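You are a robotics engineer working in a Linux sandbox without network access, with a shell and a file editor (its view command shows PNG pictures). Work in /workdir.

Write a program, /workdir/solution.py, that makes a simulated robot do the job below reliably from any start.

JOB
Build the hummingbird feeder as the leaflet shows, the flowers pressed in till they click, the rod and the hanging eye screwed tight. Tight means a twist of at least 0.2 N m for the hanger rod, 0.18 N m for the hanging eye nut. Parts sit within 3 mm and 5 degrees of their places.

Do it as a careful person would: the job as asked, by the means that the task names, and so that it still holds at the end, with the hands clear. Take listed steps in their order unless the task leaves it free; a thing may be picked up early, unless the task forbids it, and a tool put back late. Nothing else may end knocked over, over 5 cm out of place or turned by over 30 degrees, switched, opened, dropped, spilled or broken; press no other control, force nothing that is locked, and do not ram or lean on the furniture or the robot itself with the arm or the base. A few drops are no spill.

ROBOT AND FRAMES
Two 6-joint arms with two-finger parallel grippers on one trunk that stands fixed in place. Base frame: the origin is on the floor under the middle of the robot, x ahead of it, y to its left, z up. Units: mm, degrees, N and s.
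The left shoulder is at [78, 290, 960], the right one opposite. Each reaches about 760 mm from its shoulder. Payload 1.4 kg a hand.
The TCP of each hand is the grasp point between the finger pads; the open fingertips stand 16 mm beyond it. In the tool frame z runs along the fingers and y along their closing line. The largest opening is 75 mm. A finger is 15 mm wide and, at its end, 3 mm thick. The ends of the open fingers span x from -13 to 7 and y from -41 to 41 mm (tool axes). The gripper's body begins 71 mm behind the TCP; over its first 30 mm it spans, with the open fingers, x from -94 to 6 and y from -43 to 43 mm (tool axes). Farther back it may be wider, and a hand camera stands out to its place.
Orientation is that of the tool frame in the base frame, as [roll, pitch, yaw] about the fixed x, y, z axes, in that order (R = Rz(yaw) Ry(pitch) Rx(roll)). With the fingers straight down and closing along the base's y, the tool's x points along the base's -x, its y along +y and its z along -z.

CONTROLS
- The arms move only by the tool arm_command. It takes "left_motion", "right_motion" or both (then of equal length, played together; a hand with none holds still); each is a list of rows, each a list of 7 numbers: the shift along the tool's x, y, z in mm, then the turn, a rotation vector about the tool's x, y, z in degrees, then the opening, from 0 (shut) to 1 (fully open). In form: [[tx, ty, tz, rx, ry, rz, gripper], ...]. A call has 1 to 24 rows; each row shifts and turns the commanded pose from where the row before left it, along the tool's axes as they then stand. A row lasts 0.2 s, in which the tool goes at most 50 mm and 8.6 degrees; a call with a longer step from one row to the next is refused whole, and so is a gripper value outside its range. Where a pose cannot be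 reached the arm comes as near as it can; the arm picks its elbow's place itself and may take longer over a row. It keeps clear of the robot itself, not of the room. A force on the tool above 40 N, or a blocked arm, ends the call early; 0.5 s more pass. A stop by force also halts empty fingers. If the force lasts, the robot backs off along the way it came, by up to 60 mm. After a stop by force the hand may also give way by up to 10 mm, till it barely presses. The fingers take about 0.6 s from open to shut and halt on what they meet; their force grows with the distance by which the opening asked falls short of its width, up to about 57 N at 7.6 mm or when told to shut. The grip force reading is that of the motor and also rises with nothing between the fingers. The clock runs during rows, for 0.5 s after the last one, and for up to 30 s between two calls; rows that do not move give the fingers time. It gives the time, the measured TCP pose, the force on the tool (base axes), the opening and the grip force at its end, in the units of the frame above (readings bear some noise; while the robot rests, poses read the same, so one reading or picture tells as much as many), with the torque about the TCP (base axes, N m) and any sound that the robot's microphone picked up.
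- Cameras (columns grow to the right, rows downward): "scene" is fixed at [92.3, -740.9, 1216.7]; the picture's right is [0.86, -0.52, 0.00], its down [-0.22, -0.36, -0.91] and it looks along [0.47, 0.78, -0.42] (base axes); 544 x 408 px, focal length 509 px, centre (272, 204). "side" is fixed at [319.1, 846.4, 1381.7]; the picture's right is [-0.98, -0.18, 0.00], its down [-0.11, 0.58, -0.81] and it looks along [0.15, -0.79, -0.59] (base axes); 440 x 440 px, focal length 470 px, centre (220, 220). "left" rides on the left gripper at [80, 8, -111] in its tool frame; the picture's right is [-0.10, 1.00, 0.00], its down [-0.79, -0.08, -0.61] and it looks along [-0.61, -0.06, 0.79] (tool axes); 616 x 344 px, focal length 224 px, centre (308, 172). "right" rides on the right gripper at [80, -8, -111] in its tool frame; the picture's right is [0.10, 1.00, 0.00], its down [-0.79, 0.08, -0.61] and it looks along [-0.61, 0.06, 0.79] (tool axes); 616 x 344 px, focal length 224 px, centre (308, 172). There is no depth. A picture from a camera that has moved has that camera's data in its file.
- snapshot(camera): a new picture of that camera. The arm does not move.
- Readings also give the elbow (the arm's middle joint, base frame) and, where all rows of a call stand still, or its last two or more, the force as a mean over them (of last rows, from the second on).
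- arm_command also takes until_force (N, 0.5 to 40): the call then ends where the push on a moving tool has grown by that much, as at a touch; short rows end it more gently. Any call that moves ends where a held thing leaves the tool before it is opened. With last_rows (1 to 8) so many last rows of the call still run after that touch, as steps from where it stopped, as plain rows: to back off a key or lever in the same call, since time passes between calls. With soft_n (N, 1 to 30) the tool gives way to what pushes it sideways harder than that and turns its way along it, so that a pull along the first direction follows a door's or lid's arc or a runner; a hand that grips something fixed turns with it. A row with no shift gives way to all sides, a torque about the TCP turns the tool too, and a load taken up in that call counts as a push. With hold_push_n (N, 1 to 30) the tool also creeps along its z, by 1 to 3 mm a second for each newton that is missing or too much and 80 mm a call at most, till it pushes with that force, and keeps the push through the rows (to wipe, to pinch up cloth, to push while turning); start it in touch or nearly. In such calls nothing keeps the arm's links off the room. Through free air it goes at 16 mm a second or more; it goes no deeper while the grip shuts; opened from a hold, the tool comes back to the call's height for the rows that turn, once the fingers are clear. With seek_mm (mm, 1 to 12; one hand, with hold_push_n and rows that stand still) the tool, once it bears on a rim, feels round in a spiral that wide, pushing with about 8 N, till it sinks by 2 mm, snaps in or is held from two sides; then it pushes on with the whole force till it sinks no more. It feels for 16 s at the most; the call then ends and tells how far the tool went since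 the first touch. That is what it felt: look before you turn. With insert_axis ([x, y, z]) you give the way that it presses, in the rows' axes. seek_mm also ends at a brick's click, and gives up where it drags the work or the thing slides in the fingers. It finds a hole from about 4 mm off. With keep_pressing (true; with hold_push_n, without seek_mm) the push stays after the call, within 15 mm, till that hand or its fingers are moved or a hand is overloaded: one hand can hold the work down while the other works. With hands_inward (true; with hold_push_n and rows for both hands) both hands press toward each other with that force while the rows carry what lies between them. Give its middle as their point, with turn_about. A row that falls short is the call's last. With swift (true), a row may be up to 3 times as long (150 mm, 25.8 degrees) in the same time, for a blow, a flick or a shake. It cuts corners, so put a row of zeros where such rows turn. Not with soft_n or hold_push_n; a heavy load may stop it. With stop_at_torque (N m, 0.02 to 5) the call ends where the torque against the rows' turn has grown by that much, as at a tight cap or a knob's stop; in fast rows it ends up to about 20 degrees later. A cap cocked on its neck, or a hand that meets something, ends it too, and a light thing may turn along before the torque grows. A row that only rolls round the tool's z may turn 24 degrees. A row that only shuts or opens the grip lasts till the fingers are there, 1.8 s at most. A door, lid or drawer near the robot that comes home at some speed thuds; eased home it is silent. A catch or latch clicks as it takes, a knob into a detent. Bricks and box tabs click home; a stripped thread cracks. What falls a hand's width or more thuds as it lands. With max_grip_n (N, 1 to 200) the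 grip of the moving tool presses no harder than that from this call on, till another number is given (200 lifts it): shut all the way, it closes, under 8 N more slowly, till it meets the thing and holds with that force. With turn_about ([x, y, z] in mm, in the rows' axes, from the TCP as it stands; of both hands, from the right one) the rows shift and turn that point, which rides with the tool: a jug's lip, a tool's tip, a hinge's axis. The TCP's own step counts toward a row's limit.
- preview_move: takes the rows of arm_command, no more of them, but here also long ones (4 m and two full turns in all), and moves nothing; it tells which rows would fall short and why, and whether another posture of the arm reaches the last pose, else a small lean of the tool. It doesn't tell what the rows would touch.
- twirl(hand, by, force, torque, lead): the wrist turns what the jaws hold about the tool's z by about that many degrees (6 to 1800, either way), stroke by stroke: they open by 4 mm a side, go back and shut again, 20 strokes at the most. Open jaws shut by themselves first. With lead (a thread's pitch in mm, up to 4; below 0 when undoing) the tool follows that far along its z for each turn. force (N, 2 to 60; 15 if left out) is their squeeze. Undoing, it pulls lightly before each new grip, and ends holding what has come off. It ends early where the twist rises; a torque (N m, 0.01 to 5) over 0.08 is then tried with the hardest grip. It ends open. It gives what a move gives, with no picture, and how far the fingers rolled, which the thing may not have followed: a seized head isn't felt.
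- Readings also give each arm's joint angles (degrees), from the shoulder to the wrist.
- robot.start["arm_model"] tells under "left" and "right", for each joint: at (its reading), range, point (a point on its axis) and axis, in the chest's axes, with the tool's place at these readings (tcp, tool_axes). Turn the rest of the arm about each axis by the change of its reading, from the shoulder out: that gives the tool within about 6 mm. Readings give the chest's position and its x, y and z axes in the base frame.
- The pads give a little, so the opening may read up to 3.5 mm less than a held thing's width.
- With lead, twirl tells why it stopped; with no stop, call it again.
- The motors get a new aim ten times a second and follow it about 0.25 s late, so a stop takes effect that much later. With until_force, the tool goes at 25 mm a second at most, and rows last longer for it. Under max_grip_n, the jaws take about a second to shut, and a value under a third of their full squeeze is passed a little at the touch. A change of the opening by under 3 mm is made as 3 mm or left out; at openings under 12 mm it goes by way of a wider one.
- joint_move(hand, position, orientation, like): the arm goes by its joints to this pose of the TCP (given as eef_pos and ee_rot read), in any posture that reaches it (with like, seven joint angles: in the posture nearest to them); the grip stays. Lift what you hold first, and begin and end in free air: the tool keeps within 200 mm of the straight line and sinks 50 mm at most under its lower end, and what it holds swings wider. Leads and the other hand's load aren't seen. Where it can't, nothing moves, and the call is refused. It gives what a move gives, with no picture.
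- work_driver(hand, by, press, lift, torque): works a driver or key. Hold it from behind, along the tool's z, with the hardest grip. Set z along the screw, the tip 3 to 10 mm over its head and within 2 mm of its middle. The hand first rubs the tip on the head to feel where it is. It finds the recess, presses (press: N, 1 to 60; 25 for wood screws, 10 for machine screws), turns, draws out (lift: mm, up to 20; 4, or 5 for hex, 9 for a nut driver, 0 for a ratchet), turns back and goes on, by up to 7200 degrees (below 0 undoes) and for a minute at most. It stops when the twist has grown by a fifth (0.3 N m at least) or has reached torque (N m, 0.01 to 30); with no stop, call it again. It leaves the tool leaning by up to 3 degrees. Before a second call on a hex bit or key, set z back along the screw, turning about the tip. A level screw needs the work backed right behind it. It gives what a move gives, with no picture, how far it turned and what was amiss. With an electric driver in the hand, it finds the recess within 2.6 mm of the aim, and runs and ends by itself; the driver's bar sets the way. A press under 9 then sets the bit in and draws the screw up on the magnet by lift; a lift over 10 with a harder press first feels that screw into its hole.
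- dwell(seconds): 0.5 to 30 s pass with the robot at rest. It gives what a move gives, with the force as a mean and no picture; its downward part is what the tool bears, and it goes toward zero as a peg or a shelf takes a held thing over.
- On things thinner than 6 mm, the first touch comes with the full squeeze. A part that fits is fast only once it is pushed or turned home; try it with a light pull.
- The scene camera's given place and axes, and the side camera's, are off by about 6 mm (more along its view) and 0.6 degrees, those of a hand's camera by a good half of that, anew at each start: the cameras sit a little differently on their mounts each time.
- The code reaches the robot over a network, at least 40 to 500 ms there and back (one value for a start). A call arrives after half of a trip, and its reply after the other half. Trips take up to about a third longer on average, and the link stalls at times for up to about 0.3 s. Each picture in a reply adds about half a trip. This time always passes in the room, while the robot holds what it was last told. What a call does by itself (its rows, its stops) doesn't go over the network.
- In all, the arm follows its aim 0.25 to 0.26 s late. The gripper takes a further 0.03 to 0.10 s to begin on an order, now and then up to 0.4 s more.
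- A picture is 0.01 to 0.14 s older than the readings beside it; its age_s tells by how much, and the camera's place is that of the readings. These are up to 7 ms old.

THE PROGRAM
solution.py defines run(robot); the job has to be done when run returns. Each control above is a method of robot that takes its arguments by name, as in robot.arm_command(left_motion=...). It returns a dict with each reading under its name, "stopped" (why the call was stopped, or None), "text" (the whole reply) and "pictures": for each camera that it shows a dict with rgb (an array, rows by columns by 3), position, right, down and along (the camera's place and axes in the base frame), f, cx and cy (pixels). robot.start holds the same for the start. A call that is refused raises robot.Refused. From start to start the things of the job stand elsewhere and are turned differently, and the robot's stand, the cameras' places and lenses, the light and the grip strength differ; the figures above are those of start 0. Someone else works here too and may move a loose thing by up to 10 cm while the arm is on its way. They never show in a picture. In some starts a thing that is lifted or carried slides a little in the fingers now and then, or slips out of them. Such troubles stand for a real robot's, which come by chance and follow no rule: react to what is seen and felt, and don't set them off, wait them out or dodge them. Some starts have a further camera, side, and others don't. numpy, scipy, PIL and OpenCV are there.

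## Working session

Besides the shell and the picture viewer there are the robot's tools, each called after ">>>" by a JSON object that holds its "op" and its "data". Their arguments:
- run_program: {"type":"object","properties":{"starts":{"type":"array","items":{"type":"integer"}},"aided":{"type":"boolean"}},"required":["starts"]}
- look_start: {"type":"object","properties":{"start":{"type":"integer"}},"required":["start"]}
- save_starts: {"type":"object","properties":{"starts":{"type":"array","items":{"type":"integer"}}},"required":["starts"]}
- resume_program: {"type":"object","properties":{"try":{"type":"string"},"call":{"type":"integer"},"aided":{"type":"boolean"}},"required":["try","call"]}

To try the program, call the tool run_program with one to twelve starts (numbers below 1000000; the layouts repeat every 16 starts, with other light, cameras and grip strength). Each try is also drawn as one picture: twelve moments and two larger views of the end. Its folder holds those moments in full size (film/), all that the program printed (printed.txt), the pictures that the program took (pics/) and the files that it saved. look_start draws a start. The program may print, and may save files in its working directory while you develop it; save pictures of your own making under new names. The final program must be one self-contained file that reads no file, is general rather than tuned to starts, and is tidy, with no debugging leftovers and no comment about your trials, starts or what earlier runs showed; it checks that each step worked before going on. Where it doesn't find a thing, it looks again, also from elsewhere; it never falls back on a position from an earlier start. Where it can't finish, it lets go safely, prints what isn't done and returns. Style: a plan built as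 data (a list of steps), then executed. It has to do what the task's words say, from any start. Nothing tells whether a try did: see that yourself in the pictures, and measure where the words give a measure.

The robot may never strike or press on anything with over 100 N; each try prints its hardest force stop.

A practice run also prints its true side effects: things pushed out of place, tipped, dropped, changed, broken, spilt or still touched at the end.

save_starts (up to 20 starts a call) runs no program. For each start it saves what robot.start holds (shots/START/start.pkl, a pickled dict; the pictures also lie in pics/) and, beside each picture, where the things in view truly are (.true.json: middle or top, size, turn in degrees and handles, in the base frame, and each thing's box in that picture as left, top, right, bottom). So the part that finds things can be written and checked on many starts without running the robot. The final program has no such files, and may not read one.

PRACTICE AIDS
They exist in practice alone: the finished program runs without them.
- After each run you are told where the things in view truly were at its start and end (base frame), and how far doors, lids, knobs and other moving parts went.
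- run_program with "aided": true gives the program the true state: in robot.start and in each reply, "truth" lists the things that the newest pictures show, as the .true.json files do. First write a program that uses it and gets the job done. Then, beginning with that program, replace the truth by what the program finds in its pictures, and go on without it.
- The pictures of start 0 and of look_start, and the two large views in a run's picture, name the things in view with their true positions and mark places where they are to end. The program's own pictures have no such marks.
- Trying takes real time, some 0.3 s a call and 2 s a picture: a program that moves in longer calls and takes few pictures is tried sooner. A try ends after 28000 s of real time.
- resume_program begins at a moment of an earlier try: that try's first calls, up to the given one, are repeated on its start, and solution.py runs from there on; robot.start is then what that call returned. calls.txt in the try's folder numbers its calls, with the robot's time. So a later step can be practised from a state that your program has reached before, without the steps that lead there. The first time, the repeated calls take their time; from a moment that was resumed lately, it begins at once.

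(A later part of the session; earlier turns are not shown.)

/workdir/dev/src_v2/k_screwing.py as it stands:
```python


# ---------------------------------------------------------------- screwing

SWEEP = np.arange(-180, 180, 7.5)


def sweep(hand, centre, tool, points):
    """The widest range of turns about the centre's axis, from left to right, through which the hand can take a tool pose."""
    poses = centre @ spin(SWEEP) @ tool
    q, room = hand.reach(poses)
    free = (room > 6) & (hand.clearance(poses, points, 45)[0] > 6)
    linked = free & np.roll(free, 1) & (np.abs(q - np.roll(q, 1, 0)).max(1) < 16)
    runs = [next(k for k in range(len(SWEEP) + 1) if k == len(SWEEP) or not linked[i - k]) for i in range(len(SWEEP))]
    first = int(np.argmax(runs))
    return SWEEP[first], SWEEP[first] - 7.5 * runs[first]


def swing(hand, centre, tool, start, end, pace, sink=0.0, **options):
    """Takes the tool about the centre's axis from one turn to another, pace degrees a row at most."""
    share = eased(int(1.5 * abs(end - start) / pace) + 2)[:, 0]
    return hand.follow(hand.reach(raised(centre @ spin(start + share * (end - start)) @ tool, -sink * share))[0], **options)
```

```bash
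cd /workdir/dev; cat src/h_grasps.py src/i_looking.py
```

```text
# ---------------------------------------------------------------- choosing grasps

# Where on its axis a part is held and how wide it is there, how low the fingertips may go, how far the TCP
# stays back, how hard the fingers press, and every how many degrees the part offers them a grip.
Hold = namedtuple('Hold', 'height width floor depth force every', defaults=[15])
HOLDS = {'cover': Hold(21, 25.6, 11.5, 4, 35), 'ring': Hold(10, 37.2, 2.5, 4, 30), 'flower': Hold(22, 30.5, 13.5, 5, 42, 60),
         'rod': Hold(106, 5.6, 84, 0, 40), 'roof': Hold(35, 26.8, 26.5, 4, 35), 'cup': Hold(16, 51.5, 3, 3, 20),
         'nut': Hold(8, 26, 2, 8, 40)}
AZIMUTHS = np.arange(24) * 15.0
BACK = frame((0, 0, -50))

# A part is set down at pose, turned by one of turns; it comes from rise above, and is then screwed on by twist.
# A firm goal needs the grip that the part offers.
Goal = namedtuple('Goal', 'pose turns rise twist firm', defaults=[0, False])
Grasp = namedtuple('Grasp', 'cost hand tool turn opening')


def upright(pose):
    return angle(pose[:3, 2], UP) < 30


def tip_height(poses, opening=0.0):
    return put(poses, [(x, y, TIP) for x in (6.4, -5.5) for y in (opening / 2, -opening / 2)])[..., 2].min(-1)


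def grips(hold, pitches, first=0.0):
    """Tool poses in the part's frame, by azimuth and pitch, each as deep as the fingertips may go."""
    poses = frame(hold.height * UP, pointing(first + AZIMUTHS[:, None], pitches[None, :])) @ frame((1.5, 0, 0))
    depth = np.clip((hold.floor - tip_height(poses)) / np.maximum(-poses[..., 2, 2], 0.3), hold.depth, 12.5)
    return poses @ frame(-depth[..., None] * UP)


def strain(hand, poses, *further):
    """A cost for each tool pose, infinite unless the arm reaches it and the further poses that belong to it, with some to spare."""
    cost, down = np.full(poses.shape[:-2], np.inf), poses[..., 2, 2] < 0.1
    if down.any():
        q, room = hand.reach(poses[down])
        tight = np.zeros(len(room))
        for pose in (poses, *further):
            pose, good = pose[down][room > 3], room > 3
            if good.any():
                near, far = hand.reach(frame(np.multiply.outer((7, 18), unit(pose[:, :3, 3] - hand.chain.points[0]))) @ pose)[1]
                room[good], tight[good] = np.minimum(room[good], near), np.maximum(tight[good], 2.0 * (far < 0))
        lean = angle(poses[down][:, :3, 2], -UP)
        cost[down] = np.where(room > 3, tight + 2 * ramp(room, 18, 3) ** 2 + (lean / 35) ** 2 + (q[:, 5] / 110) ** 2 + ((q[:, 4] - 90) / 50) ** 2, np.inf)
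    return cost


def placing_strain(hand, goal, tools):
    poses = goal.pose @ tools
    return strain(hand, poses, raised(poses, goal.rise), *([goal.pose @ spin(-goal.twist) @ tools] if goal.twist else []))


def crowding(hand, pose, points, width, floor, own=()):
    """A cost for how near the gripper comes to things, at the pose and on its way there."""
    near, low = hand.clearance(pose @ frame(np.outer((0, -15, -35), UP)), points, width)
    palm = min(put(pose, block.corners)[:, 2].min() for block in PALM + FINGER[2:]) - hand.world.board
    if len(own) and hand.clearance(pose[None], own, width)[0][0] < 1 or near.min() < 2.5 or low[0] < floor + 1.5 or palm < 8:
        return np.inf
    return 3 * ramp(near.min(), 10, 2.5) ** 2 + 2 * ramp(palm, 25, 8) ** 2


def best_grasp(hand, part, pose, goal, others):
    """The best way for a hand to take the part from the pose to the goal, clear of the points in others."""
    hold, floor = HOLDS[part.kind], put(pose, part.shape.cloud)[:, 2].min()
    pitches = np.arange(-30, 61, 7.5) if upright(pose) else np.arange(-100, 101, 7.5)
    tools = grips(hold, pitches, 0 if upright(pose) else heading(pose[2, :3]))
    tools = tools @ frame(-np.clip(floor + 3 - tip_height(pose @ tools, hold.width + 16), 0, 10)[..., None] * UP)
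    taking, take = pose @ tools, np.full(tools.shape[:2], np.inf)
    askew = AZIMUTHS[:, None] % (hold.every if upright(pose) else 180) > 0
    offered = ~(askew & goal.firm) & (np.abs(taking[..., 2, 1]) < (0.45 if upright(pose) else 0.3))
    take[offered] = strain(hand, taking[offered], raised(taking[offered], 35))
    take += 3 * askew
    if np.isinf(take.min()):
        return None
    place, steps = np.full(take.shape, np.inf), np.round(np.asarray(goal.turns) / 15).astype(int)
    useful = np.any([np.roll(np.isfinite(take), step, 0) for step in steps], 0)
    place[useful] = placing_strain(hand, goal, tools[useful])
    place += ((pitches - 12) / 45) ** 2 * upright(goal.pose)
    costs = take[:, None] + place[(np.arange(24)[:, None] + steps) % 24]
    own = put(pose, part.shape.cloud[norm(part.shape.cloud[:, :2]) > hold.width / 2 + 3])
    openings, fetching, leaving, best = ((min(OPEN, hold.width + 20), 0), (hold.width + 11, 2.2)), {}, {}, None
    for index in np.argsort(costs, axis=None)[:1500]:
        i, k, j = np.unravel_index(index, costs.shape)
        cost, n = costs[i, k, j], (i + steps[k]) % 24
        if not np.isfinite(cost) or best and cost > best.cost - 0.1:
            break
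        if (i, j) not in fetching:
            fetching[i, j] = min((crowding(hand, taking[i, j], others, width, floor, own) + extra, width) for width, extra in openings)
        if np.isfinite(fetching[i, j][0]) and (n, j) not in leaving:
            leaving[n, j] = crowding(hand, goal.pose @ tools[n, j], others, hold.width + 8, hand.world.board - BOARD)
        cost += fetching[i, j][0] + leaving.get((n, j), 0)
        if np.isfinite(cost) and (best is None or cost < best.cost):
            best = Grasp(cost, hand, tools[i, j], goal.turns[k], fetching[i, j][1])
    return best


def best_turn(hand, goal):
    """The turn at which the hand best sets down what it holds, as that now sits between its fingers."""
    tools, others = spin(np.array(goal.turns)) @ inv(hand.held.local), hand.obstacles(arms=False)
    costs = [cost + min(5, crowding(hand, goal.pose @ tool, others, hand.width + 8, hand.world.board - BOARD)) if cost < np.inf else cost
             for cost, tool in zip(placing_strain(hand, goal, tools), tools)]
    return goal.turns[np.argmin(costs)] if min(costs) < np.inf else None


# ---------------------------------------------------------------- looking

# Hand, place of the TCP, azimuth and pitch from which its camera sees a stretch of the table.
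LOOKOUTS = [('left', 330, 370, 1000, 5, 0), ('left', 470, 300, 975, 0, 12), ('right', 330, -270, 1000, 0, 0),
            ('right', 470, -200, 975, 8, 12), ('left', 450, 140, 970, -15, 12), ('right', 420, -60, 970, 20, 12),
            ('left', 320, 150, 995, -15, -3), ('right', 460, -380, 970, -8, 12), ('left', 440, 460, 970, 15, 12),
            ('right', 300, -80, 995, 20, -3)]
ASIDE = {'left': (250, 420, 990), 'right': (250, -380, 990)}

# How far a held part may have slid down between the fingers, and by how much it may have swung.
SLIPS = [(0, 0), (0, 11), (0, -11), (7, 0), (15, 0), (23, 0), (-6, 0), (0, 24), (0, -24), (8, 14), (8, -14)]


class Looker:
    """Moves the hands about and keeps track of the parts."""

    def __init__(self, robot):
        self.robot, self.world = robot, World()
        self.left, self.right = self.hands = [Hand(robot, self.world, side) for side in ('left', 'right')]
        self.parts = self.world.parts
        for name in PARTS:
            self.parts[name] = Body(self.world, None, np.eye(4), np.zeros(6), name.split()[0])
        self.basin = self.parts['basin']

    def other(self, hand):
        return self.right if hand is self.left else self.left

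    def built(self):
        """The basin and what is mounted on it, the best marks first."""
        return [part for part in map(self.parts.get, ('ring', 'roof', 'cover', 'rod', 'basin')) if part.fitted or part is self.basin]

    def study(self, picture, parts):
        """Measures those of the parts that the picture shows; returns the ones that it confirms."""
        seen = []
        for part in parts:
            quality = part.known and self.world.track(picture, part, 3.0 if part.parent is None else 1.5)
            if isinstance(part.parent, Arm) and quality < 0.55 and self.world.outline(picture, part, 8)[1] > 0.25:
                quality = self.regain(picture, part, quality) or quality
            if quality:
                settle(self.world, part)
                seen.append(part)
            self.trace('study', picture.camera.parent.side, part.kind, round(float(quality), 2), quiet=True)
        return seen

    def regain(self, picture, part, quality):
        """Looks for a held part along the ways in which it may slide and swing between the fingers."""
        local, down = part.local, unit(-part.parent.pose[2, :3] * (1, 0, 1))

        def trial(slide, swing):
            part.put_at(frame(slide * down, rot((0, swing, 0))) @ local, [2.5, 0.5, 3, 1.5, 5, 1.5])
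            return self.world.track(picture, part, 0)
        found = self.world.best_of(part, (partial(trial, *slip) for slip in SLIPS), max(0.55, quality + 0.1), 0.72)
        self.trace('regain', part.kind, round(float(quality), 2), round(found, 2), gap(local, part.local))
        return found

    def refind(self, picture):
        """Looks for the whole build farther afield, in case it has been moved or has turned."""
        mark, local = self.built()[0], self.basin.local
        keyed = [part for part in self.built() if part.shape.symmetry]

        def trial(shift):
            self.basin.put_at(frame(shift) @ local, [25, 25, 1, 0.3, 0.3, 0])
            for least in (0.2, 0.5):
                quality = self.world.track(picture, mark, 4, least)
                self.basin.loosen([4, 4, 0, 0, 0, 0])
                if quality and keyed:
                    self.basin.put_at(self.basin.local @ spin(self.world.turn_to_fit(picture, keyed[0])), [4, 4, 1, 0.3, 0.3, 3])
            return quality
        found = self.world.best_of(self.basin, (partial(trial, shift) for shift in [np.zeros(3), *60 * around(np.arange(6) * 60)]), 0.55, 0.7)
        self.trace('refind', round(found, 2), gap(local, self.basin.local))
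        return found

    def landmarks(self, picture):
        """The parts on the table that the picture shows, the largest first."""
        eye = picture.camera.pose
        near = [part for part in self.world.things() if not isinstance(part.parent, Arm)
                and picture.within(put(inv(eye), part.place)) and norm(part.place - eye[:3, 3]) < PATCH[part.kind][2] - 40]
        return sorted(near, key=lambda part: norm(part.place - eye[:3, 3]) / part.shape.size)

    def confirm(self, picture, part):
        """Measures a loose part; where it fits poorly, tries the other ways in which it may rest there."""
        quality = self.world.track(picture, part, 3.0)
        if quality < 0.72 and part.shape.radius < 30 and self.world.outline(picture, part, 8)[1] > 0.45:
            pixel = picture.pixel(put(inv(picture.camera.pose) @ part.pose, STANCES[part.kind][0].seen * UP))
            if self.world.best_of(part, stances(self.world, picture, part, pixel), max(quality, 0.55), 0.78):
                quality, part.level = 1.0, False
        self.trace('confirm', part.kind, round(float(quality), 2), part.place, angle(part.pose[:3, 2], UP))
        return quality > 0.45

    def overview(self, hand, wanted=None):
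        """Checks all that the hand's camera shows against what is believed, and looks for what is missing."""
        picture = hand.picture()
        if hand.width > 40 and not hand.held:
            self.world.track(picture, hand)
        for part in self.landmarks(picture):
            loose = part.parent is None and (part is not self.basin or len(self.built()) == 1)
            if self.confirm(picture, part) if part is wanted and loose else self.study(picture, [part]):
                part.sure = True
                settle(self.world, part)
            elif loose and (part is wanted or self.world.outline(picture, part, 8)[1] > 0.7):
                part.sure = False
        flowers = sorted((part for part in self.world.things() if part.kind == 'flower'),
                         key=lambda part: (part.parent is None, part is not wanted, not part.sure))
        for i, flower in enumerate(flowers):
            if flower.parent is None and any(twin.known and norm(twin.place - flower.place) < 20 for twin in flowers[:i]):
                flower.known = flower.sure = False
        find(self.world, picture)

    def look(self, hand, *parts):
        return self.study(hand.picture(), parts)

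    def measure(self, hand, *parts):
        """Both cameras look at the build and at the parts. Returns those that either of them confirms."""
        marks, pictures = [part for part in self.built() if part not in parts], [eye.picture() for eye in (hand, self.other(hand))]
        seen = [part for picture in pictures for part in self.study(picture, marks)]
        if not seen and any(self.refind(picture) for picture in pictures[::-1]):
            seen = [part for picture in pictures for part in self.study(picture, marks)]
        if not seen:
            self.basin.sure = False
            raise Trouble('the basin is not where it was')
        return seen + [part for picture in pictures for part in self.study(picture, parts)]

    def stand_aside(self, hand):
        self.move(hand, frame(ASIDE[hand.side], pointing(0, 0)), yielding=True)

    def make_room(self, hand, *poses):
        """Sends the other hand aside if it is in the way of this one at any of the tool poses."""
        other = self.other(hand)
        points = np.concatenate([hand.cloud(hand.reach(pose)[0]) for pose in poses])
        if other.clearance(other.pose[None], points, other.width)[0][0] < 45:
            self.stand_aside(other)

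    def move(self, hand, pose, yielding=False):
        """Takes the tool to a pose by a free way. Unless it yields to the other hand, that one makes room."""
        q, room = hand.reach(pose)
        if room < -2:
            raise Trouble('the %s arm does not reach' % hand.side)
        if not yielding:
            self.make_room(hand, pose)
        spare, path = hand.route(q)
        if spare < -5 and not yielding and norm(self.other(hand).pose[:3, 3] - ASIDE[self.other(hand).side]) > 50:
            self.stand_aside(self.other(hand))
            spare, path = hand.route(q)
        if spare < -5:
            spare, path = max((spare, path), hand.detour(q), key=lambda way: way[0])
        self.trace('move', hand.side, pose[:3, 3], angle(pose[:3, 2], -UP), 'spare', spare, quiet=spare > 0)
        if spare < -12:
            raise Trouble('there is no free way for the %s arm' % hand.side)
        hand.travel(path, 60 if hand.held else 80)

    def lookout(self, side, x, y, z, azimuth, pitch):
        """Looks out from there, or from higher up if the build is in the way."""
        hand = getattr(self, side)
        poses = frame([(x - 0.6 * up, y, z + up) for up in (0, 40, 80, 120)], pointing(azimuth, pitch))
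        poses = poses[(hand.clearance(poses, hand.obstacles(arms=False), OPEN)[0] > 30) & (hand.reach(poses)[1] > 0)]
        if len(poses) and not hand.held:
            hand.grip = 1.0
            self.move(hand, poses[0])
            self.overview(hand)

    def survey(self):
        for count, lookout in enumerate(LOOKOUTS):
            if count >= 4 and all(part.sure for part in self.parts.values() if part.shape.radius > 20):
                break
            self.lookout(*lookout)

    def view_pose(self, hand, point, distances, pitches, points, target=None):
        """A pose from which this hand's camera sees the point, with the gripper clear of the points."""
        azimuth, mount = heading(point - hand.chain.points[0]), hand.camera.local
        for distance in distances:
            for pitch in pitches:
                for turn in (0, 15, -15, 35, -35):
                    R = pointing(azimuth + turn, pitch)
                    eye = point - distance * R @ mount[:3, :3] @ unit(np.array([0, -0.42, 1]))
                    pose = frame(eye - R @ mount[:3, 3], R)
                    if hand.reach(pose)[1] > 4 and (target is None or self.world.past_parts(eye, point[None], target).all()):
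                        near, low = hand.clearance(pose[None], points, OPEN)
                        if near[0] > 50 and low[0] > self.world.board + 40:
                            return pose

    def inspect(self, point, part):
        """Looks for the part at a point, from close by, with one hand or else the other."""
        part.sure = False
        for hand in sorted(self.hands, key=lambda hand: norm(point - hand.chain.points[0])):
            pose = self.view_pose(hand, point + 10 * UP, (230, 270, 320, 380), (10, 22, 35, 0), hand.obstacles(arms=False), part)
            if pose is not None and not hand.held:
                hand.grip = 1.0
                self.move(hand, pose)
                self.overview(hand, part)
                break
        return part.sure

    def locate(self, part):
        """Finds a loose part: where it was last seen, else at whatever looked like it, else from the lookouts."""
        if part.known and self.inspect(part.place, part):
            return
        part.hand_to(None)
        checked = []
        for lookout in [None] + LOOKOUTS:
            if lookout:
                self.lookout(*lookout)
            leads = sorted((lead for lead in self.world.leads if lead[1] == part.kind), key=lambda lead: -lead[0])
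            self.world.leads = [lead for lead in self.world.leads if lead[1] != part.kind]
            fresh = [point for _, _, point in leads if all(norm(point - old) > 60 for old in checked)]
            for point in [part.place] if part.sure else fresh[:2]:
                if part.sure or all(norm(point - old) > 60 for old in checked):
                    checked.append(point)
                    if self.inspect(point, part) and (norm(part.place - point) < 60 or self.inspect(part.place, part)):
                        return
        raise Trouble('the %s is nowhere to be seen' % part.kind)

    def watch(self, hand, point, *poses):
        """Puts the other hand where its camera sees the point from the side, clear of this hand's poses."""
        other = self.other(hand)
        points = np.concatenate([other.obstacles()] + [hand.cloud(hand.reach(pose)[0]) for pose in poses])
        pose = self.view_pose(other, point, (220, 260, 310, 370), (45, 35, 25), points)
        if pose is None:
            self.make_room(hand, *poses)
        elif norm(gap(other.pose, pose)[:3]) > 25:
            other.grip = 1.0
            self.move(other, pose, yielding=True)
```

```bash
cd /workdir/dev; cat src/j_fitting.py src/k_screwing.py
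```

```text
# ---------------------------------------------------------------- fitting parts

# What a part sits on and how high in that one's frame; how far above that it meets its hole or pin, with which
# height of its own; from how high it comes; how well it must be aimed; the turns it may have; and where it comes
# to rest before it is pressed or screwed on.
Seat = namedtuple('Seat', 'on height mouth aim clear tolerance turns rest', defaults=[AZIMUTHS, 0.0])
SEATS = {'cover': Seat('basin', 29.0, 34.0, 5.0, 55, 0.8), 'ring': Seat('cover', 9.0, 18.8, 0.0, 45, 1.2, AZIMUTHS[::6]),
         'flower': Seat('cover', 2.0, 7.0, 0.0, 30, 0.5, rest=1.0), 'rod': Seat('basin', 56.8, 11.2, 0.0, 30, 0.5, rest=8.8),
         'roof': Seat('rod', 57.0, 59.0, 22.5, 100, 0.9), 'cup': Seat('rod', 100.2, 38.3, 0.0, 56, 0.6),
         'nut': Seat('rod', 127.9, 10.6, 0.0, 28, 0.6, rest=8.2)}
THREADED = ('rod', 'nut')
PECKS = 0.9 * np.r_[np.zeros((2, 3)), around([0, 180, 90, 270])]
AWKWARD = 12.0


class Mount:
    """A part on its way onto its seat. Heights count from where it is to end."""

    def __init__(self, part, port=None):
        self.part, self.port, self.seat, self.turn = part, port, SEATS[part.kind], 0.0
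        self.offset = self.seat.height * UP + (0 if port is None else PORT_RADIUS * around(90.0 * port))
        self.keyed = len(self.seat.turns) < len(AZIMUTHS)

    def pose(self, height=0.0):
        return self.part.world.parts[self.seat.on].pose @ frame(self.offset + height * UP) @ spin(self.turn)

    def goal(self):
        return Goal(self.pose() @ spin(-self.turn), self.seat.turns, self.seat.clear, 60 * (self.part.kind in THREADED), True)

    def tool(self, height):
        return self.pose(height) @ inv(self.part.local)

    @property
    def point(self):
        return put(self.part.pose, self.seat.aim * UP)

    @property
    def mouth(self):
        return put(self.pose(self.seat.mouth), self.seat.aim * UP)

    @property
    def height(self):
        return put(inv(self.pose()), self.point)[2] - self.seat.aim

    @property
    def aside(self):
        return norm(put(inv(self.pose()), self.point)[:2])

    @property
    def tilt(self):
        return angle(self.part.pose[:3, 2], self.pose()[:3, 2])

    @property
    def askew(self):
        return heading(self.part.pose[:3, 0] @ self.pose()[:3, :3])

    def seated(self):
        return self.aside < 2.5 and self.tilt < 4 and abs(self.askew) < 4 and self.height < self.seat.rest + 2.5


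class Fitter(Looker):
    """Takes parts and puts them on their seats."""

    def __init__(self, robot):
        super().__init__(robot)
        self.homes, self.free_ports = {}, [0, 1, 2, 3]

    def choose(self, part, pose, goal, extra=np.zeros((0, 3))):
        """The best grasp of either hand that takes the part from the pose to the goal."""
        others = np.r_[self.left.obstacles(skip=[part], arms=False), extra]
        found = [best_grasp(hand, part, pose, goal, others) for hand in self.hands]
        return min((grasp for grasp in found if grasp), key=lambda grasp: grasp.cost, default=None)

    def rests(self, part, pose):
        """The ways to set down a part that now has the pose, upright or as it lies, where it or a mounted part first stood."""
        others = self.left.obstacles(skip=[part], arms=False)
        others, size = others[others[:, 2] < self.world.board + 70, :2], part.shape.radius if upright(pose) else part.shape.size
        lying = frame(-np.append(put(pose, part.shape.middle)[:2], put(pose, part.shape.cloud)[:, 2].min())) @ pose
        for other, home in {part: pose[:3, 3] - lying[:3, 3], **self.homes}.items():
            spare = other.shape.radius - size - 5
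            for spot in [home, *(home + spare * around([0, 90, 180, 270]) if spare > 20 else ())]:
                if (other is part or other.fitted) and norm(others - spot[:2]).min() > size + 3:
                    if spare > 0 or other.kind == part.kind:
                        yield Goal(frame(spot), AZIMUTHS, 30)
                    for turn in () if upright(pose) else AZIMUTHS[::3]:
                        yield Goal(frame(spot) @ spin(turn) @ lying, [0.0], 30)

    def relay(self, part, goal, limit=np.inf):
        """Moves the part to a spot from which it goes to the goal at a cost under the limit. Returns whether there was one."""
        options = []
        for rest in sorted(self.rests(part, part.pose), key=lambda rest: max(norm(rest.pose[:3, 3] - hand.chain.points[0]) for hand in self.hands)):
            first = self.choose(part, part.pose, rest)
            second = first and self.choose(part, rest.pose, goal)
            if second and second.cost < limit:
                options.append((second.cost + first.cost / 2, first, rest))
                if len(options) == 6:
                    break
        if options:
            cost, first, rest = min(options, key=lambda option: option[0])
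            self.trace('relay', part.kind, first.hand.side, first.cost, cost - first.cost / 2, rest.pose[:3, 3], upright(rest.pose))
            self.take(part, first)
            self.set_down(first.hand, rest)
        return bool(options)

    def fetch(self, part, mounts):
        """Takes the part with the grasp that best suits one of the mounts. Returns the hand and that mount."""
        for direct in (False, True):
            self.locate(part)
            options = [(grasp, mount) for mount in mounts for grasp in [self.choose(part, part.pose, mount.goal())] if grasp]
            grasp, mount = min(options, key=lambda option: option[0].cost, default=(None, mounts[0]))
            self.trace('fetch', part.kind, part.place, grasp and (grasp.hand.side, round(grasp.cost, 1), round(angle(grasp.tool[:3, 2], -UP))))
            if direct or grasp and grasp.cost < AWKWARD or not self.relay(part, mount.goal(), grasp.cost - 3 if grasp else np.inf):
                break
        if grasp is None:
            raise Trouble('no hand gets the %s to its seat' % part.kind)
        self.take(part, grasp)
        return grasp.hand, mount

    def take(self, part, grasp):
        hand, planned = grasp.hand, part.pose
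        hand.grip = grasp.opening / OPEN
        self.make_room(hand, planned @ grasp.tool)
        outside = hand.outside(planned @ grasp.tool, 50)
        self.move(hand, outside)
        for back in (50, 18):
            picture = hand.picture()
            if not self.study(picture, [part]) and (back > 20 or self.world.outline(picture, part, 8)[1] > 0.6):
                raise Trouble('the %s is not where it was' % part.kind)
            if back > 20:
                way = gap(planned @ grasp.tool, outside)
                hand.line(moved(part.pose @ grasp.tool, way * 18 / max(18, norm(way[:3]))), speed=70)
        self.close_in(hand, part.pose @ grasp.tool)
        if part.parent is None and part.pose[2, 2] > 0.99:
            self.homes.setdefault(part, part.place)
        self.grasp(hand, part)
        hand.line(raised(hand.pose, 30))
        self.look(hand, part)
        self.trace('took', part.kind, hand.width, gap(inv(grasp.tool), part.local))

    def close_in(self, hand, pose, tolerance=1.8):
        for speed in (70, 40, 40):
            if norm(gap(hand.pose, pose)[:3]) > tolerance:
                hand.line(pose, speed=speed)

    def pinch(self, hand, hold):
        hand.set_fingers(0, hold.force)
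        return abs(hand.width - hold.width + 1) < 4

    def grasp(self, hand, part):
        """Shuts the fingers on a round part, which centres it between them."""
        hold, opening = HOLDS[part.kind], hand.width
        if not self.pinch(hand, hold):
            self.trace('missed', hand.width)
            hand.set_fingers(opening)
            raise Trouble('the fingers missed the %s' % part.kind)
        hand.held, hand.held_width, hand.taken_at, hand.sounds, part.level = part, hand.width, part.pose, '', False
        part.hand_to(hand)
        part.loosen([0.7, 3, 0.7, 4, 1.5, 0.5])
        local, rows = part.local, np.zeros((2, len(self.world.state)))
        rows[0, part.at] = lever(local[:3, 2] * hold.height)[1] / 0.4
        rows[1, part.at[3:]] = np.cross(local[:3, 2], (0, 1, 0)) / 1.5
        self.world.learn(rows, -np.array([put(local, hold.height * UP)[1] / 0.4, np.degrees(local[1, 2]) / 1.5]))

    def let_go(self, hand, parent):
        """Eases off, opens the fingers and draws them away."""
        part, hand.held = hand.held, None
        part.hand_to(parent)
        part.loosen([1.5, 1.5, 2, 1.5, 1.5, 1.5])
        hand.queue([hand.slack] * 2)
        hand.set_fingers(hand.width + 14)
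        hand.withdraw()

    def set_down(self, hand, goal):
        part, turn = hand.held, best_turn(hand, goal)
        if turn is None:
            raise Trouble('the %s cannot be set down there' % part.kind)
        pose = goal.pose @ spin(turn)
        self.move(hand, raised(pose, 25) @ inv(part.local))
        self.look(hand, part, *self.built()[:1])
        hand.line(raised(pose, 7) @ inv(part.local), speed=50)
        hand.dip(part.place, part.place[2] - pose[2, 3] + 3)
        self.let_go(hand, None)

    def aim(self, hand, mount, offset):
        """Brings the held part to where the shoulder alone can dip it into its hole, or onto its pin."""
        seat, far = mount.seat, True
        for last in [False] * 5 + [True]:
            if far:
                hand.line(frame(hand.sway(mount.point)[:, 1] / hand.sway(mount.point)[2, 1] * 5.5 + offset) @ mount.tool(seat.mouth), speed=50)
            seen = self.measure(hand, mount.part)
            miss, above = norm(hand.miss(mount.point, mount.mouth + offset)), mount.height - seat.mouth
            self.trace('aim', above, hand.miss(mount.point, mount.mouth + offset), 'tilt', mount.tilt, ''.join(part.kind[:2] for part in seen))
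            far = miss > 5 or not 1.0 < above < 11 or mount.tilt > 5
            if last or not far and miss < seat.tolerance:
                return
            if not far:
                hand.trim(mount.point, mount.mouth + offset)

    def enter(self, hand, mount, offset):
        """Tries once to start the held part in. Returns whether it is in."""
        seat = mount.seat
        depth = min(3.0, (seat.mouth - seat.rest) * 0.6)
        self.aim(hand, mount, offset)
        hand.dip(mount.point, mount.height - seat.mouth + 5.5)
        for last in (False, True):
            self.measure(hand, mount.part)
            self.trace('dipped', mount.height - seat.mouth, 'aside', mount.aside, 'tilt', mount.tilt, true=mount.part.kind)
            if mount.height < seat.mouth - depth or last or angle(hand.pose[:3, 2], -UP) > 35:
                return mount.height < seat.mouth - depth and mount.aside < 3
            hand.rub(mount.point)

    def insert(self, hand, mount):
        """Brings the held part over its seat, starts it in and lowers it as far as it goes."""
        seat, mount.turn = mount.seat, best_turn(hand, mount.goal())
        if mount.turn is None:
            mount.turn = 0.0
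            raise Trouble('the %s sits badly in the fingers' % mount.part.kind)
        self.watch(hand, mount.mouth, mount.tool(seat.clear), *(mount.pose() @ spin(-turn) @ inv(mount.part.local)
                                                               for turn in ((0, 50, 100) if mount.part.kind in THREADED else (0,))))
        self.move(hand, mount.tool(seat.clear))
        self.measure(hand, mount.part)
        if norm(gap(hand.pose, mount.tool(seat.clear))[:2]) > 12:
            self.move(hand, mount.tool(seat.clear))
        if not any(self.enter(hand, mount, offset) for offset in PECKS):
            raise Trouble('the %s does not go in' % mount.part.kind)
        before = np.inf
        while seat.rest + 1.5 < mount.height < before - 2.5:
            before = mount.height
            hand.line(mount.tool(max(before - 16, seat.rest - 3)), speed=40, free=False)
            self.trace('lower', mount.height, mount.aside)

    def release(self, hand, mount):
        """Lets go of the part. Returns whether it is then seen on its seat."""
        part = mount.part
        self.let_go(hand, self.basin)
        if not mount.keyed:
            mount.turn += mount.askew
        pictures, left_at = [eye.picture() for eye in self.hands], part.local
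        for picture in pictures:
            self.study(picture, self.built())

        def trial(local):
            part.put_at(local, [1.2, 1.2, 3, 2, 2, 3])
            return max([self.world.track(picture, part, 1.0) for picture in pictures])
        resting = inv(self.basin.pose) @ mount.pose(mount.seat.rest)
        seen = self.world.best_of(part, (partial(trial, local) for local in (resting, left_at)), 0.4, 0.7)
        self.trace('released', seen, mount.height, mount.aside, mount.tilt, mount.seated(), true=part.kind)
        if not seen:
            part.put_at(resting, [1.2, 1.2, 3, 2, 2, 3])
        return seen and mount.seated()

    def fasten(self, mount):
        """From now on the part counts as mounted, square on its seat."""
        part, sideways = mount.part, [0, 1, 3, 4]
        misses = gap(part.local, inv(self.basin.pose) @ mount.pose())
        self.world.learn(np.eye(len(self.world.state))[part.at[sideways]] / 0.4, misses[sideways] / 0.4)
        part.fitted = part.sure = True

    def fit(self, name):
        """Sets a part on its seat."""
        hand, mount = self.fetch(self.parts[name], [Mount(self.parts[name])])
        self.insert(hand, mount)
        if mount.height > mount.seat.mouth - 8:
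            raise Trouble('the %s jams' % name)
        if not self.release(hand, mount):
            raise Trouble('the %s is not on its seat' % name)
        self.fasten(mount)

    def click_in(self):
        """Presses one more flower into a port until it clicks. The far ones go first, while there is most room."""
        flower = max((self.parts[name] for name in FLOWERS if not self.parts[name].fitted),
                     key=lambda part: (part.known, min(norm(part.place - hand.chain.points[0]) for hand in self.hands)))
        hand, mount = self.fetch(flower, [Mount(flower, port) for port in self.free_ports])
        self.insert(hand, mount)
        if not hand.press(mount.point, (14, 25, 31, 36, 40), lambda: 'snap' in hand.sounds):
            raise Trouble('the flower does not click')
        self.release(hand, mount)
        self.fasten(mount)
        self.free_ports.remove(mount.port)

    def clear_space(self):
        """Moves those parts away that no hand could take once the wide ring and roof are on."""
        wide = np.concatenate([put(self.basin.pose, SHAPES[kind].cloud + height * UP) for kind, height in (('ring', 38), ('rod', 57), ('roof', 114))])
        for part in self.world.things():
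            extra = wide if part.kind in ('cup', 'nut') else wide[:len(SHAPES['ring'].cloud)]
            if part.parent is None and part.shape.radius < 30 and norm(part.place - self.basin.place) < 220:
                anywhere = Goal(part.pose, [0.0], 30)
                now, later = self.choose(part, part.pose, anywhere), self.choose(part, part.pose, anywhere, extra)
                self.trace('space', part.kind, now and now.cost, later and later.cost, quiet=True)
                if now and (later is None or later.cost > now.cost + 5):
                    self.locate(part)
                    self.relay(part, Goal(raised(self.basin.pose, 100), AZIMUTHS, 30))


# ---------------------------------------------------------------- screwing

PITCH = 1.2
SWEEP = np.arange(-180, 180, 7.5)
KNOBS = {'rod': Hold(78, 23.4, 60, 4, 45), 'nut': Hold(8, 26, 1.5, 6, 45)}

# A hand holds a part with this tool pose, in the frame of the screw's axis, and turns it from start to end.
Stroke = namedtuple('Stroke', 'hand tool start end')


def sweep(hand, axis, tool, points, width):
    """For each turn in SWEEP, how far the hand can take the tool pose clockwise about the axis from there."""
    poses = axis @ spin(SWEEP) @ tool
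    q, room = hand.reach(poses)
    free = (room > 5) & (hand.clearance(poses, points, width)[0] > 2)
    linked = free & np.roll(free, 1) & (np.abs(q - np.roll(q, 1, 0)).max(1) < 16)
    return 7.5 * np.array([next(k for k in range(len(SWEEP)) if k == 30 or not linked[i - k]) for i in range(len(SWEEP))])


def swing(hand, axis, tool, start, end, pace, push=0.0):
    """Takes the tool about the axis from one turn to another, pace degrees a row at most; if asked, pushing down meanwhile."""
    turns = start + np.r_[0, eased(int(1.5 * abs(end - start) / pace) + 2)[:, 0]] * (end - start)
    path = hand.reach(axis @ spin(turns) @ tool)[0]
    if push:
        hand.queue([hand.command + hand.lead_for(hand.q, share * push) for share in (0.5, 1)])
    if not hand.follow(path, free=not push, push=push):
        raise Trouble('the %s arm was stopped in its stroke' % hand.side)


class Builder(Fitter):
    """Screws the threaded parts on, and recovers from what goes wrong."""

    def axis(self, part):
        """An upright frame on the screw's axis, at the foot of the part."""
        height = KNOBS[part.kind].height
        return frame(put(part.pose, height * UP) - height * UP)

    def start_thread(self, hand, mount):
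        """Gives the held part its first turn. Returns whether it then withstands a light pull."""
        part = mount.part
        axis = frame(mount.pose(mount.height)[:3, 3])
        tool = inv(axis) @ hand.pose
        span = sweep(hand, axis, tool, hand.obstacles(), hand.width)[len(SWEEP) // 2]
        swing(hand, axis, tool, 0, -span, 14, push=3.0)
        hand.send([hand.slack] * 2)
        self.measure(hand, part)
        pose, before = hand.pose, mount.height
        hand.line(raised(pose, 12), speed=40, free=False)
        self.basin.loosen([1, 1, 4, 1, 1, 2])
        self.measure(hand, part)
        holds = mount.height < before + 4.5
        self.trace('pull', span, 'before', before, 'after', mount.height, 'rose', hand.pose[2, 3] - pose[2, 3], holds, true=part.kind)
        if holds:
            hand.line(raised(pose, -1), speed=40, free=False)
        self.basin.loosen([1, 1, 4, 1, 1, 2])
        self.basin.level = False
        return holds

    def best_stroke(self, part):
        """The longest stroke that either hand can make, steep ones preferred."""
        hold, axis, others, options = KNOBS[part.kind], self.axis(part), self.left.obstacles(skip=[part], arms=False), []
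        pitches = np.arange(0, 61, 7.5)
        for hand in self.hands:
            for pitch, tool in zip(pitches, grips(hold, pitches)[0]):
                spans = sweep(hand, axis, tool, others, hold.width + 16)
                start = SWEEP[spans.argmax()]
                options.append((spans.max() - 0.5 * abs(pitch - 10), Stroke(hand, tool, start, start - spans.max())))
        stroke = max(options, key=lambda option: option[0])[1]
        self.trace('stroke', stroke.hand.side, angle(stroke.tool[:3, 2], -UP), stroke.start, stroke.end)
        if stroke.start - stroke.end < 30:
            raise Trouble('no hand can turn the %s' % part.kind)
        return stroke

    def turned_along(self, hand, part):
        """Looks at the build after a stroke. Returns by how much it has turned with the screw, within a quarter turn."""
        before, ring = heading(self.basin.pose[:3, 0]), self.built()[0]
        pictures = [eye.picture() for eye in (hand, self.other(hand))]
        best = max(pictures, key=lambda picture: self.world.outline(picture, ring, 8)[1])
        self.basin.put_at(self.basin.local @ spin(self.world.turn_to_fit(best, ring)))
        self.basin.loosen([1.5, 1.5, 0, 0, 0, 2])
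        part.loosen([0, 0, 0.6, 0, 0, 8 * bool(part.shape.symmetry)])
        seen = [self.study(picture, [mark for mark in self.built() if mark is not part] + [part]) for picture in pictures]
        self.trace('seen', [''.join(mark.kind[:2] for mark in marks) for marks in seen], quiet=True)
        if not any(seen):
            self.measure(hand, part)
        return (before - heading(self.basin.pose[:3, 0]) + 10) % 90 - 10

    def regrip(self, stroke, part, at):
        hand, hold = stroke.hand, KNOBS[part.kind]
        self.close_in(hand, self.axis(part) @ spin(at) @ stroke.tool, 2.5)
        if not self.pinch(hand, hold):
            self.trace('missed', hand.width)
            raise Trouble('the fingers missed the %s' % part.kind)

    def make_stroke(self, stroke, mount, start, end, push):
        """Grips the part, turns it pushing down, lets go and swings back. Returns how far the build turned along."""
        hand, part, axis = stroke.hand, mount.part, self.axis(mount.part)
        self.regrip(stroke, part, start)
        swing(hand, axis, stroke.tool, start, end, 18, push)
        self.trace('swung', hand.twist(axis), hand.reading[hand.side + '_ft_torque'], hand.reading[hand.side + '_contact_force'], quiet=True)
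        hand.queue([hand.slack + hand.lead_for(hand.q, share * push) for share in (0.4, -0.1, -0.1)])
        hand.set_fingers(hand.width + 17)
        swing(hand, axis, stroke.tool, end, start, 24)
        part.put_at(raised(part.local, (end - start) / 360 * PITCH * (mount.height > 0.5)) @ spin(end - start))
        return self.turned_along(hand, part)

    def run_down(self, mount):
        """Turns the part stroke by stroke until it meets its seat, which shows in that the whole build turns along."""
        part = mount.part
        stroke = self.best_stroke(part)
        hand, poses = stroke.hand, self.axis(part) @ spin(np.linspace(stroke.start, stroke.end, 6)) @ stroke.tool
        hand.grip = (KNOBS[part.kind].width + 16) / OPEN
        self.watch(hand, part.place, *poses)
        self.move(hand, hand.outside(poses[0]))
        self.measure(hand, part)
        for _ in range(int(12 * 360 / (stroke.start - stroke.end))):
            along = self.make_stroke(stroke, mount, stroke.start, stroke.end, 8.0)
            self.trace('stroked', mount.height, 'along', along, self.basin.place, true=part.kind)
            if mount.height < 1.2 and along > 15:
                return stroke
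        raise Trouble('the %s does not run down' % part.kind)

    def screw_on(self, name):
        """Starts a threaded part on its thread and runs it down."""
        part = self.parts[name]
        mount = Mount(part)
        if not part.fitted:
            hand, _ = self.fetch(part, [mount])
            for last in (False, False, True):
                self.insert(hand, mount)
                if self.start_thread(hand, mount):
                    break
                if last:
                    raise Trouble('the thread of the %s does not take' % name)
            self.release(hand, mount)
            self.fasten(mount)
        return mount

    def recover(self):
        """Sets down what the hands hold, and takes them clear."""
        for hand in self.hands:
            if hand.held:
                hand.line(raised(hand.pose, 5))
                self.put_away(hand)
            hand.queue([hand.slack])
            hand.set_fingers(hand.width + 14)
            hand.withdraw()

    def put_away(self, hand):
        part = hand.held
        if norm((part.place - self.basin.place)[:2]) < 60:
            mount = Mount(part)
            hand.line(raised(hand.pose, max(0, mount.seat.clear - mount.height)))
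        for rest in self.rests(part, hand.taken_at):
            if best_turn(hand, rest) is not None:
                return self.set_down(hand, rest)
        raise Trouble('there is no place for the %s' % part.kind)
```

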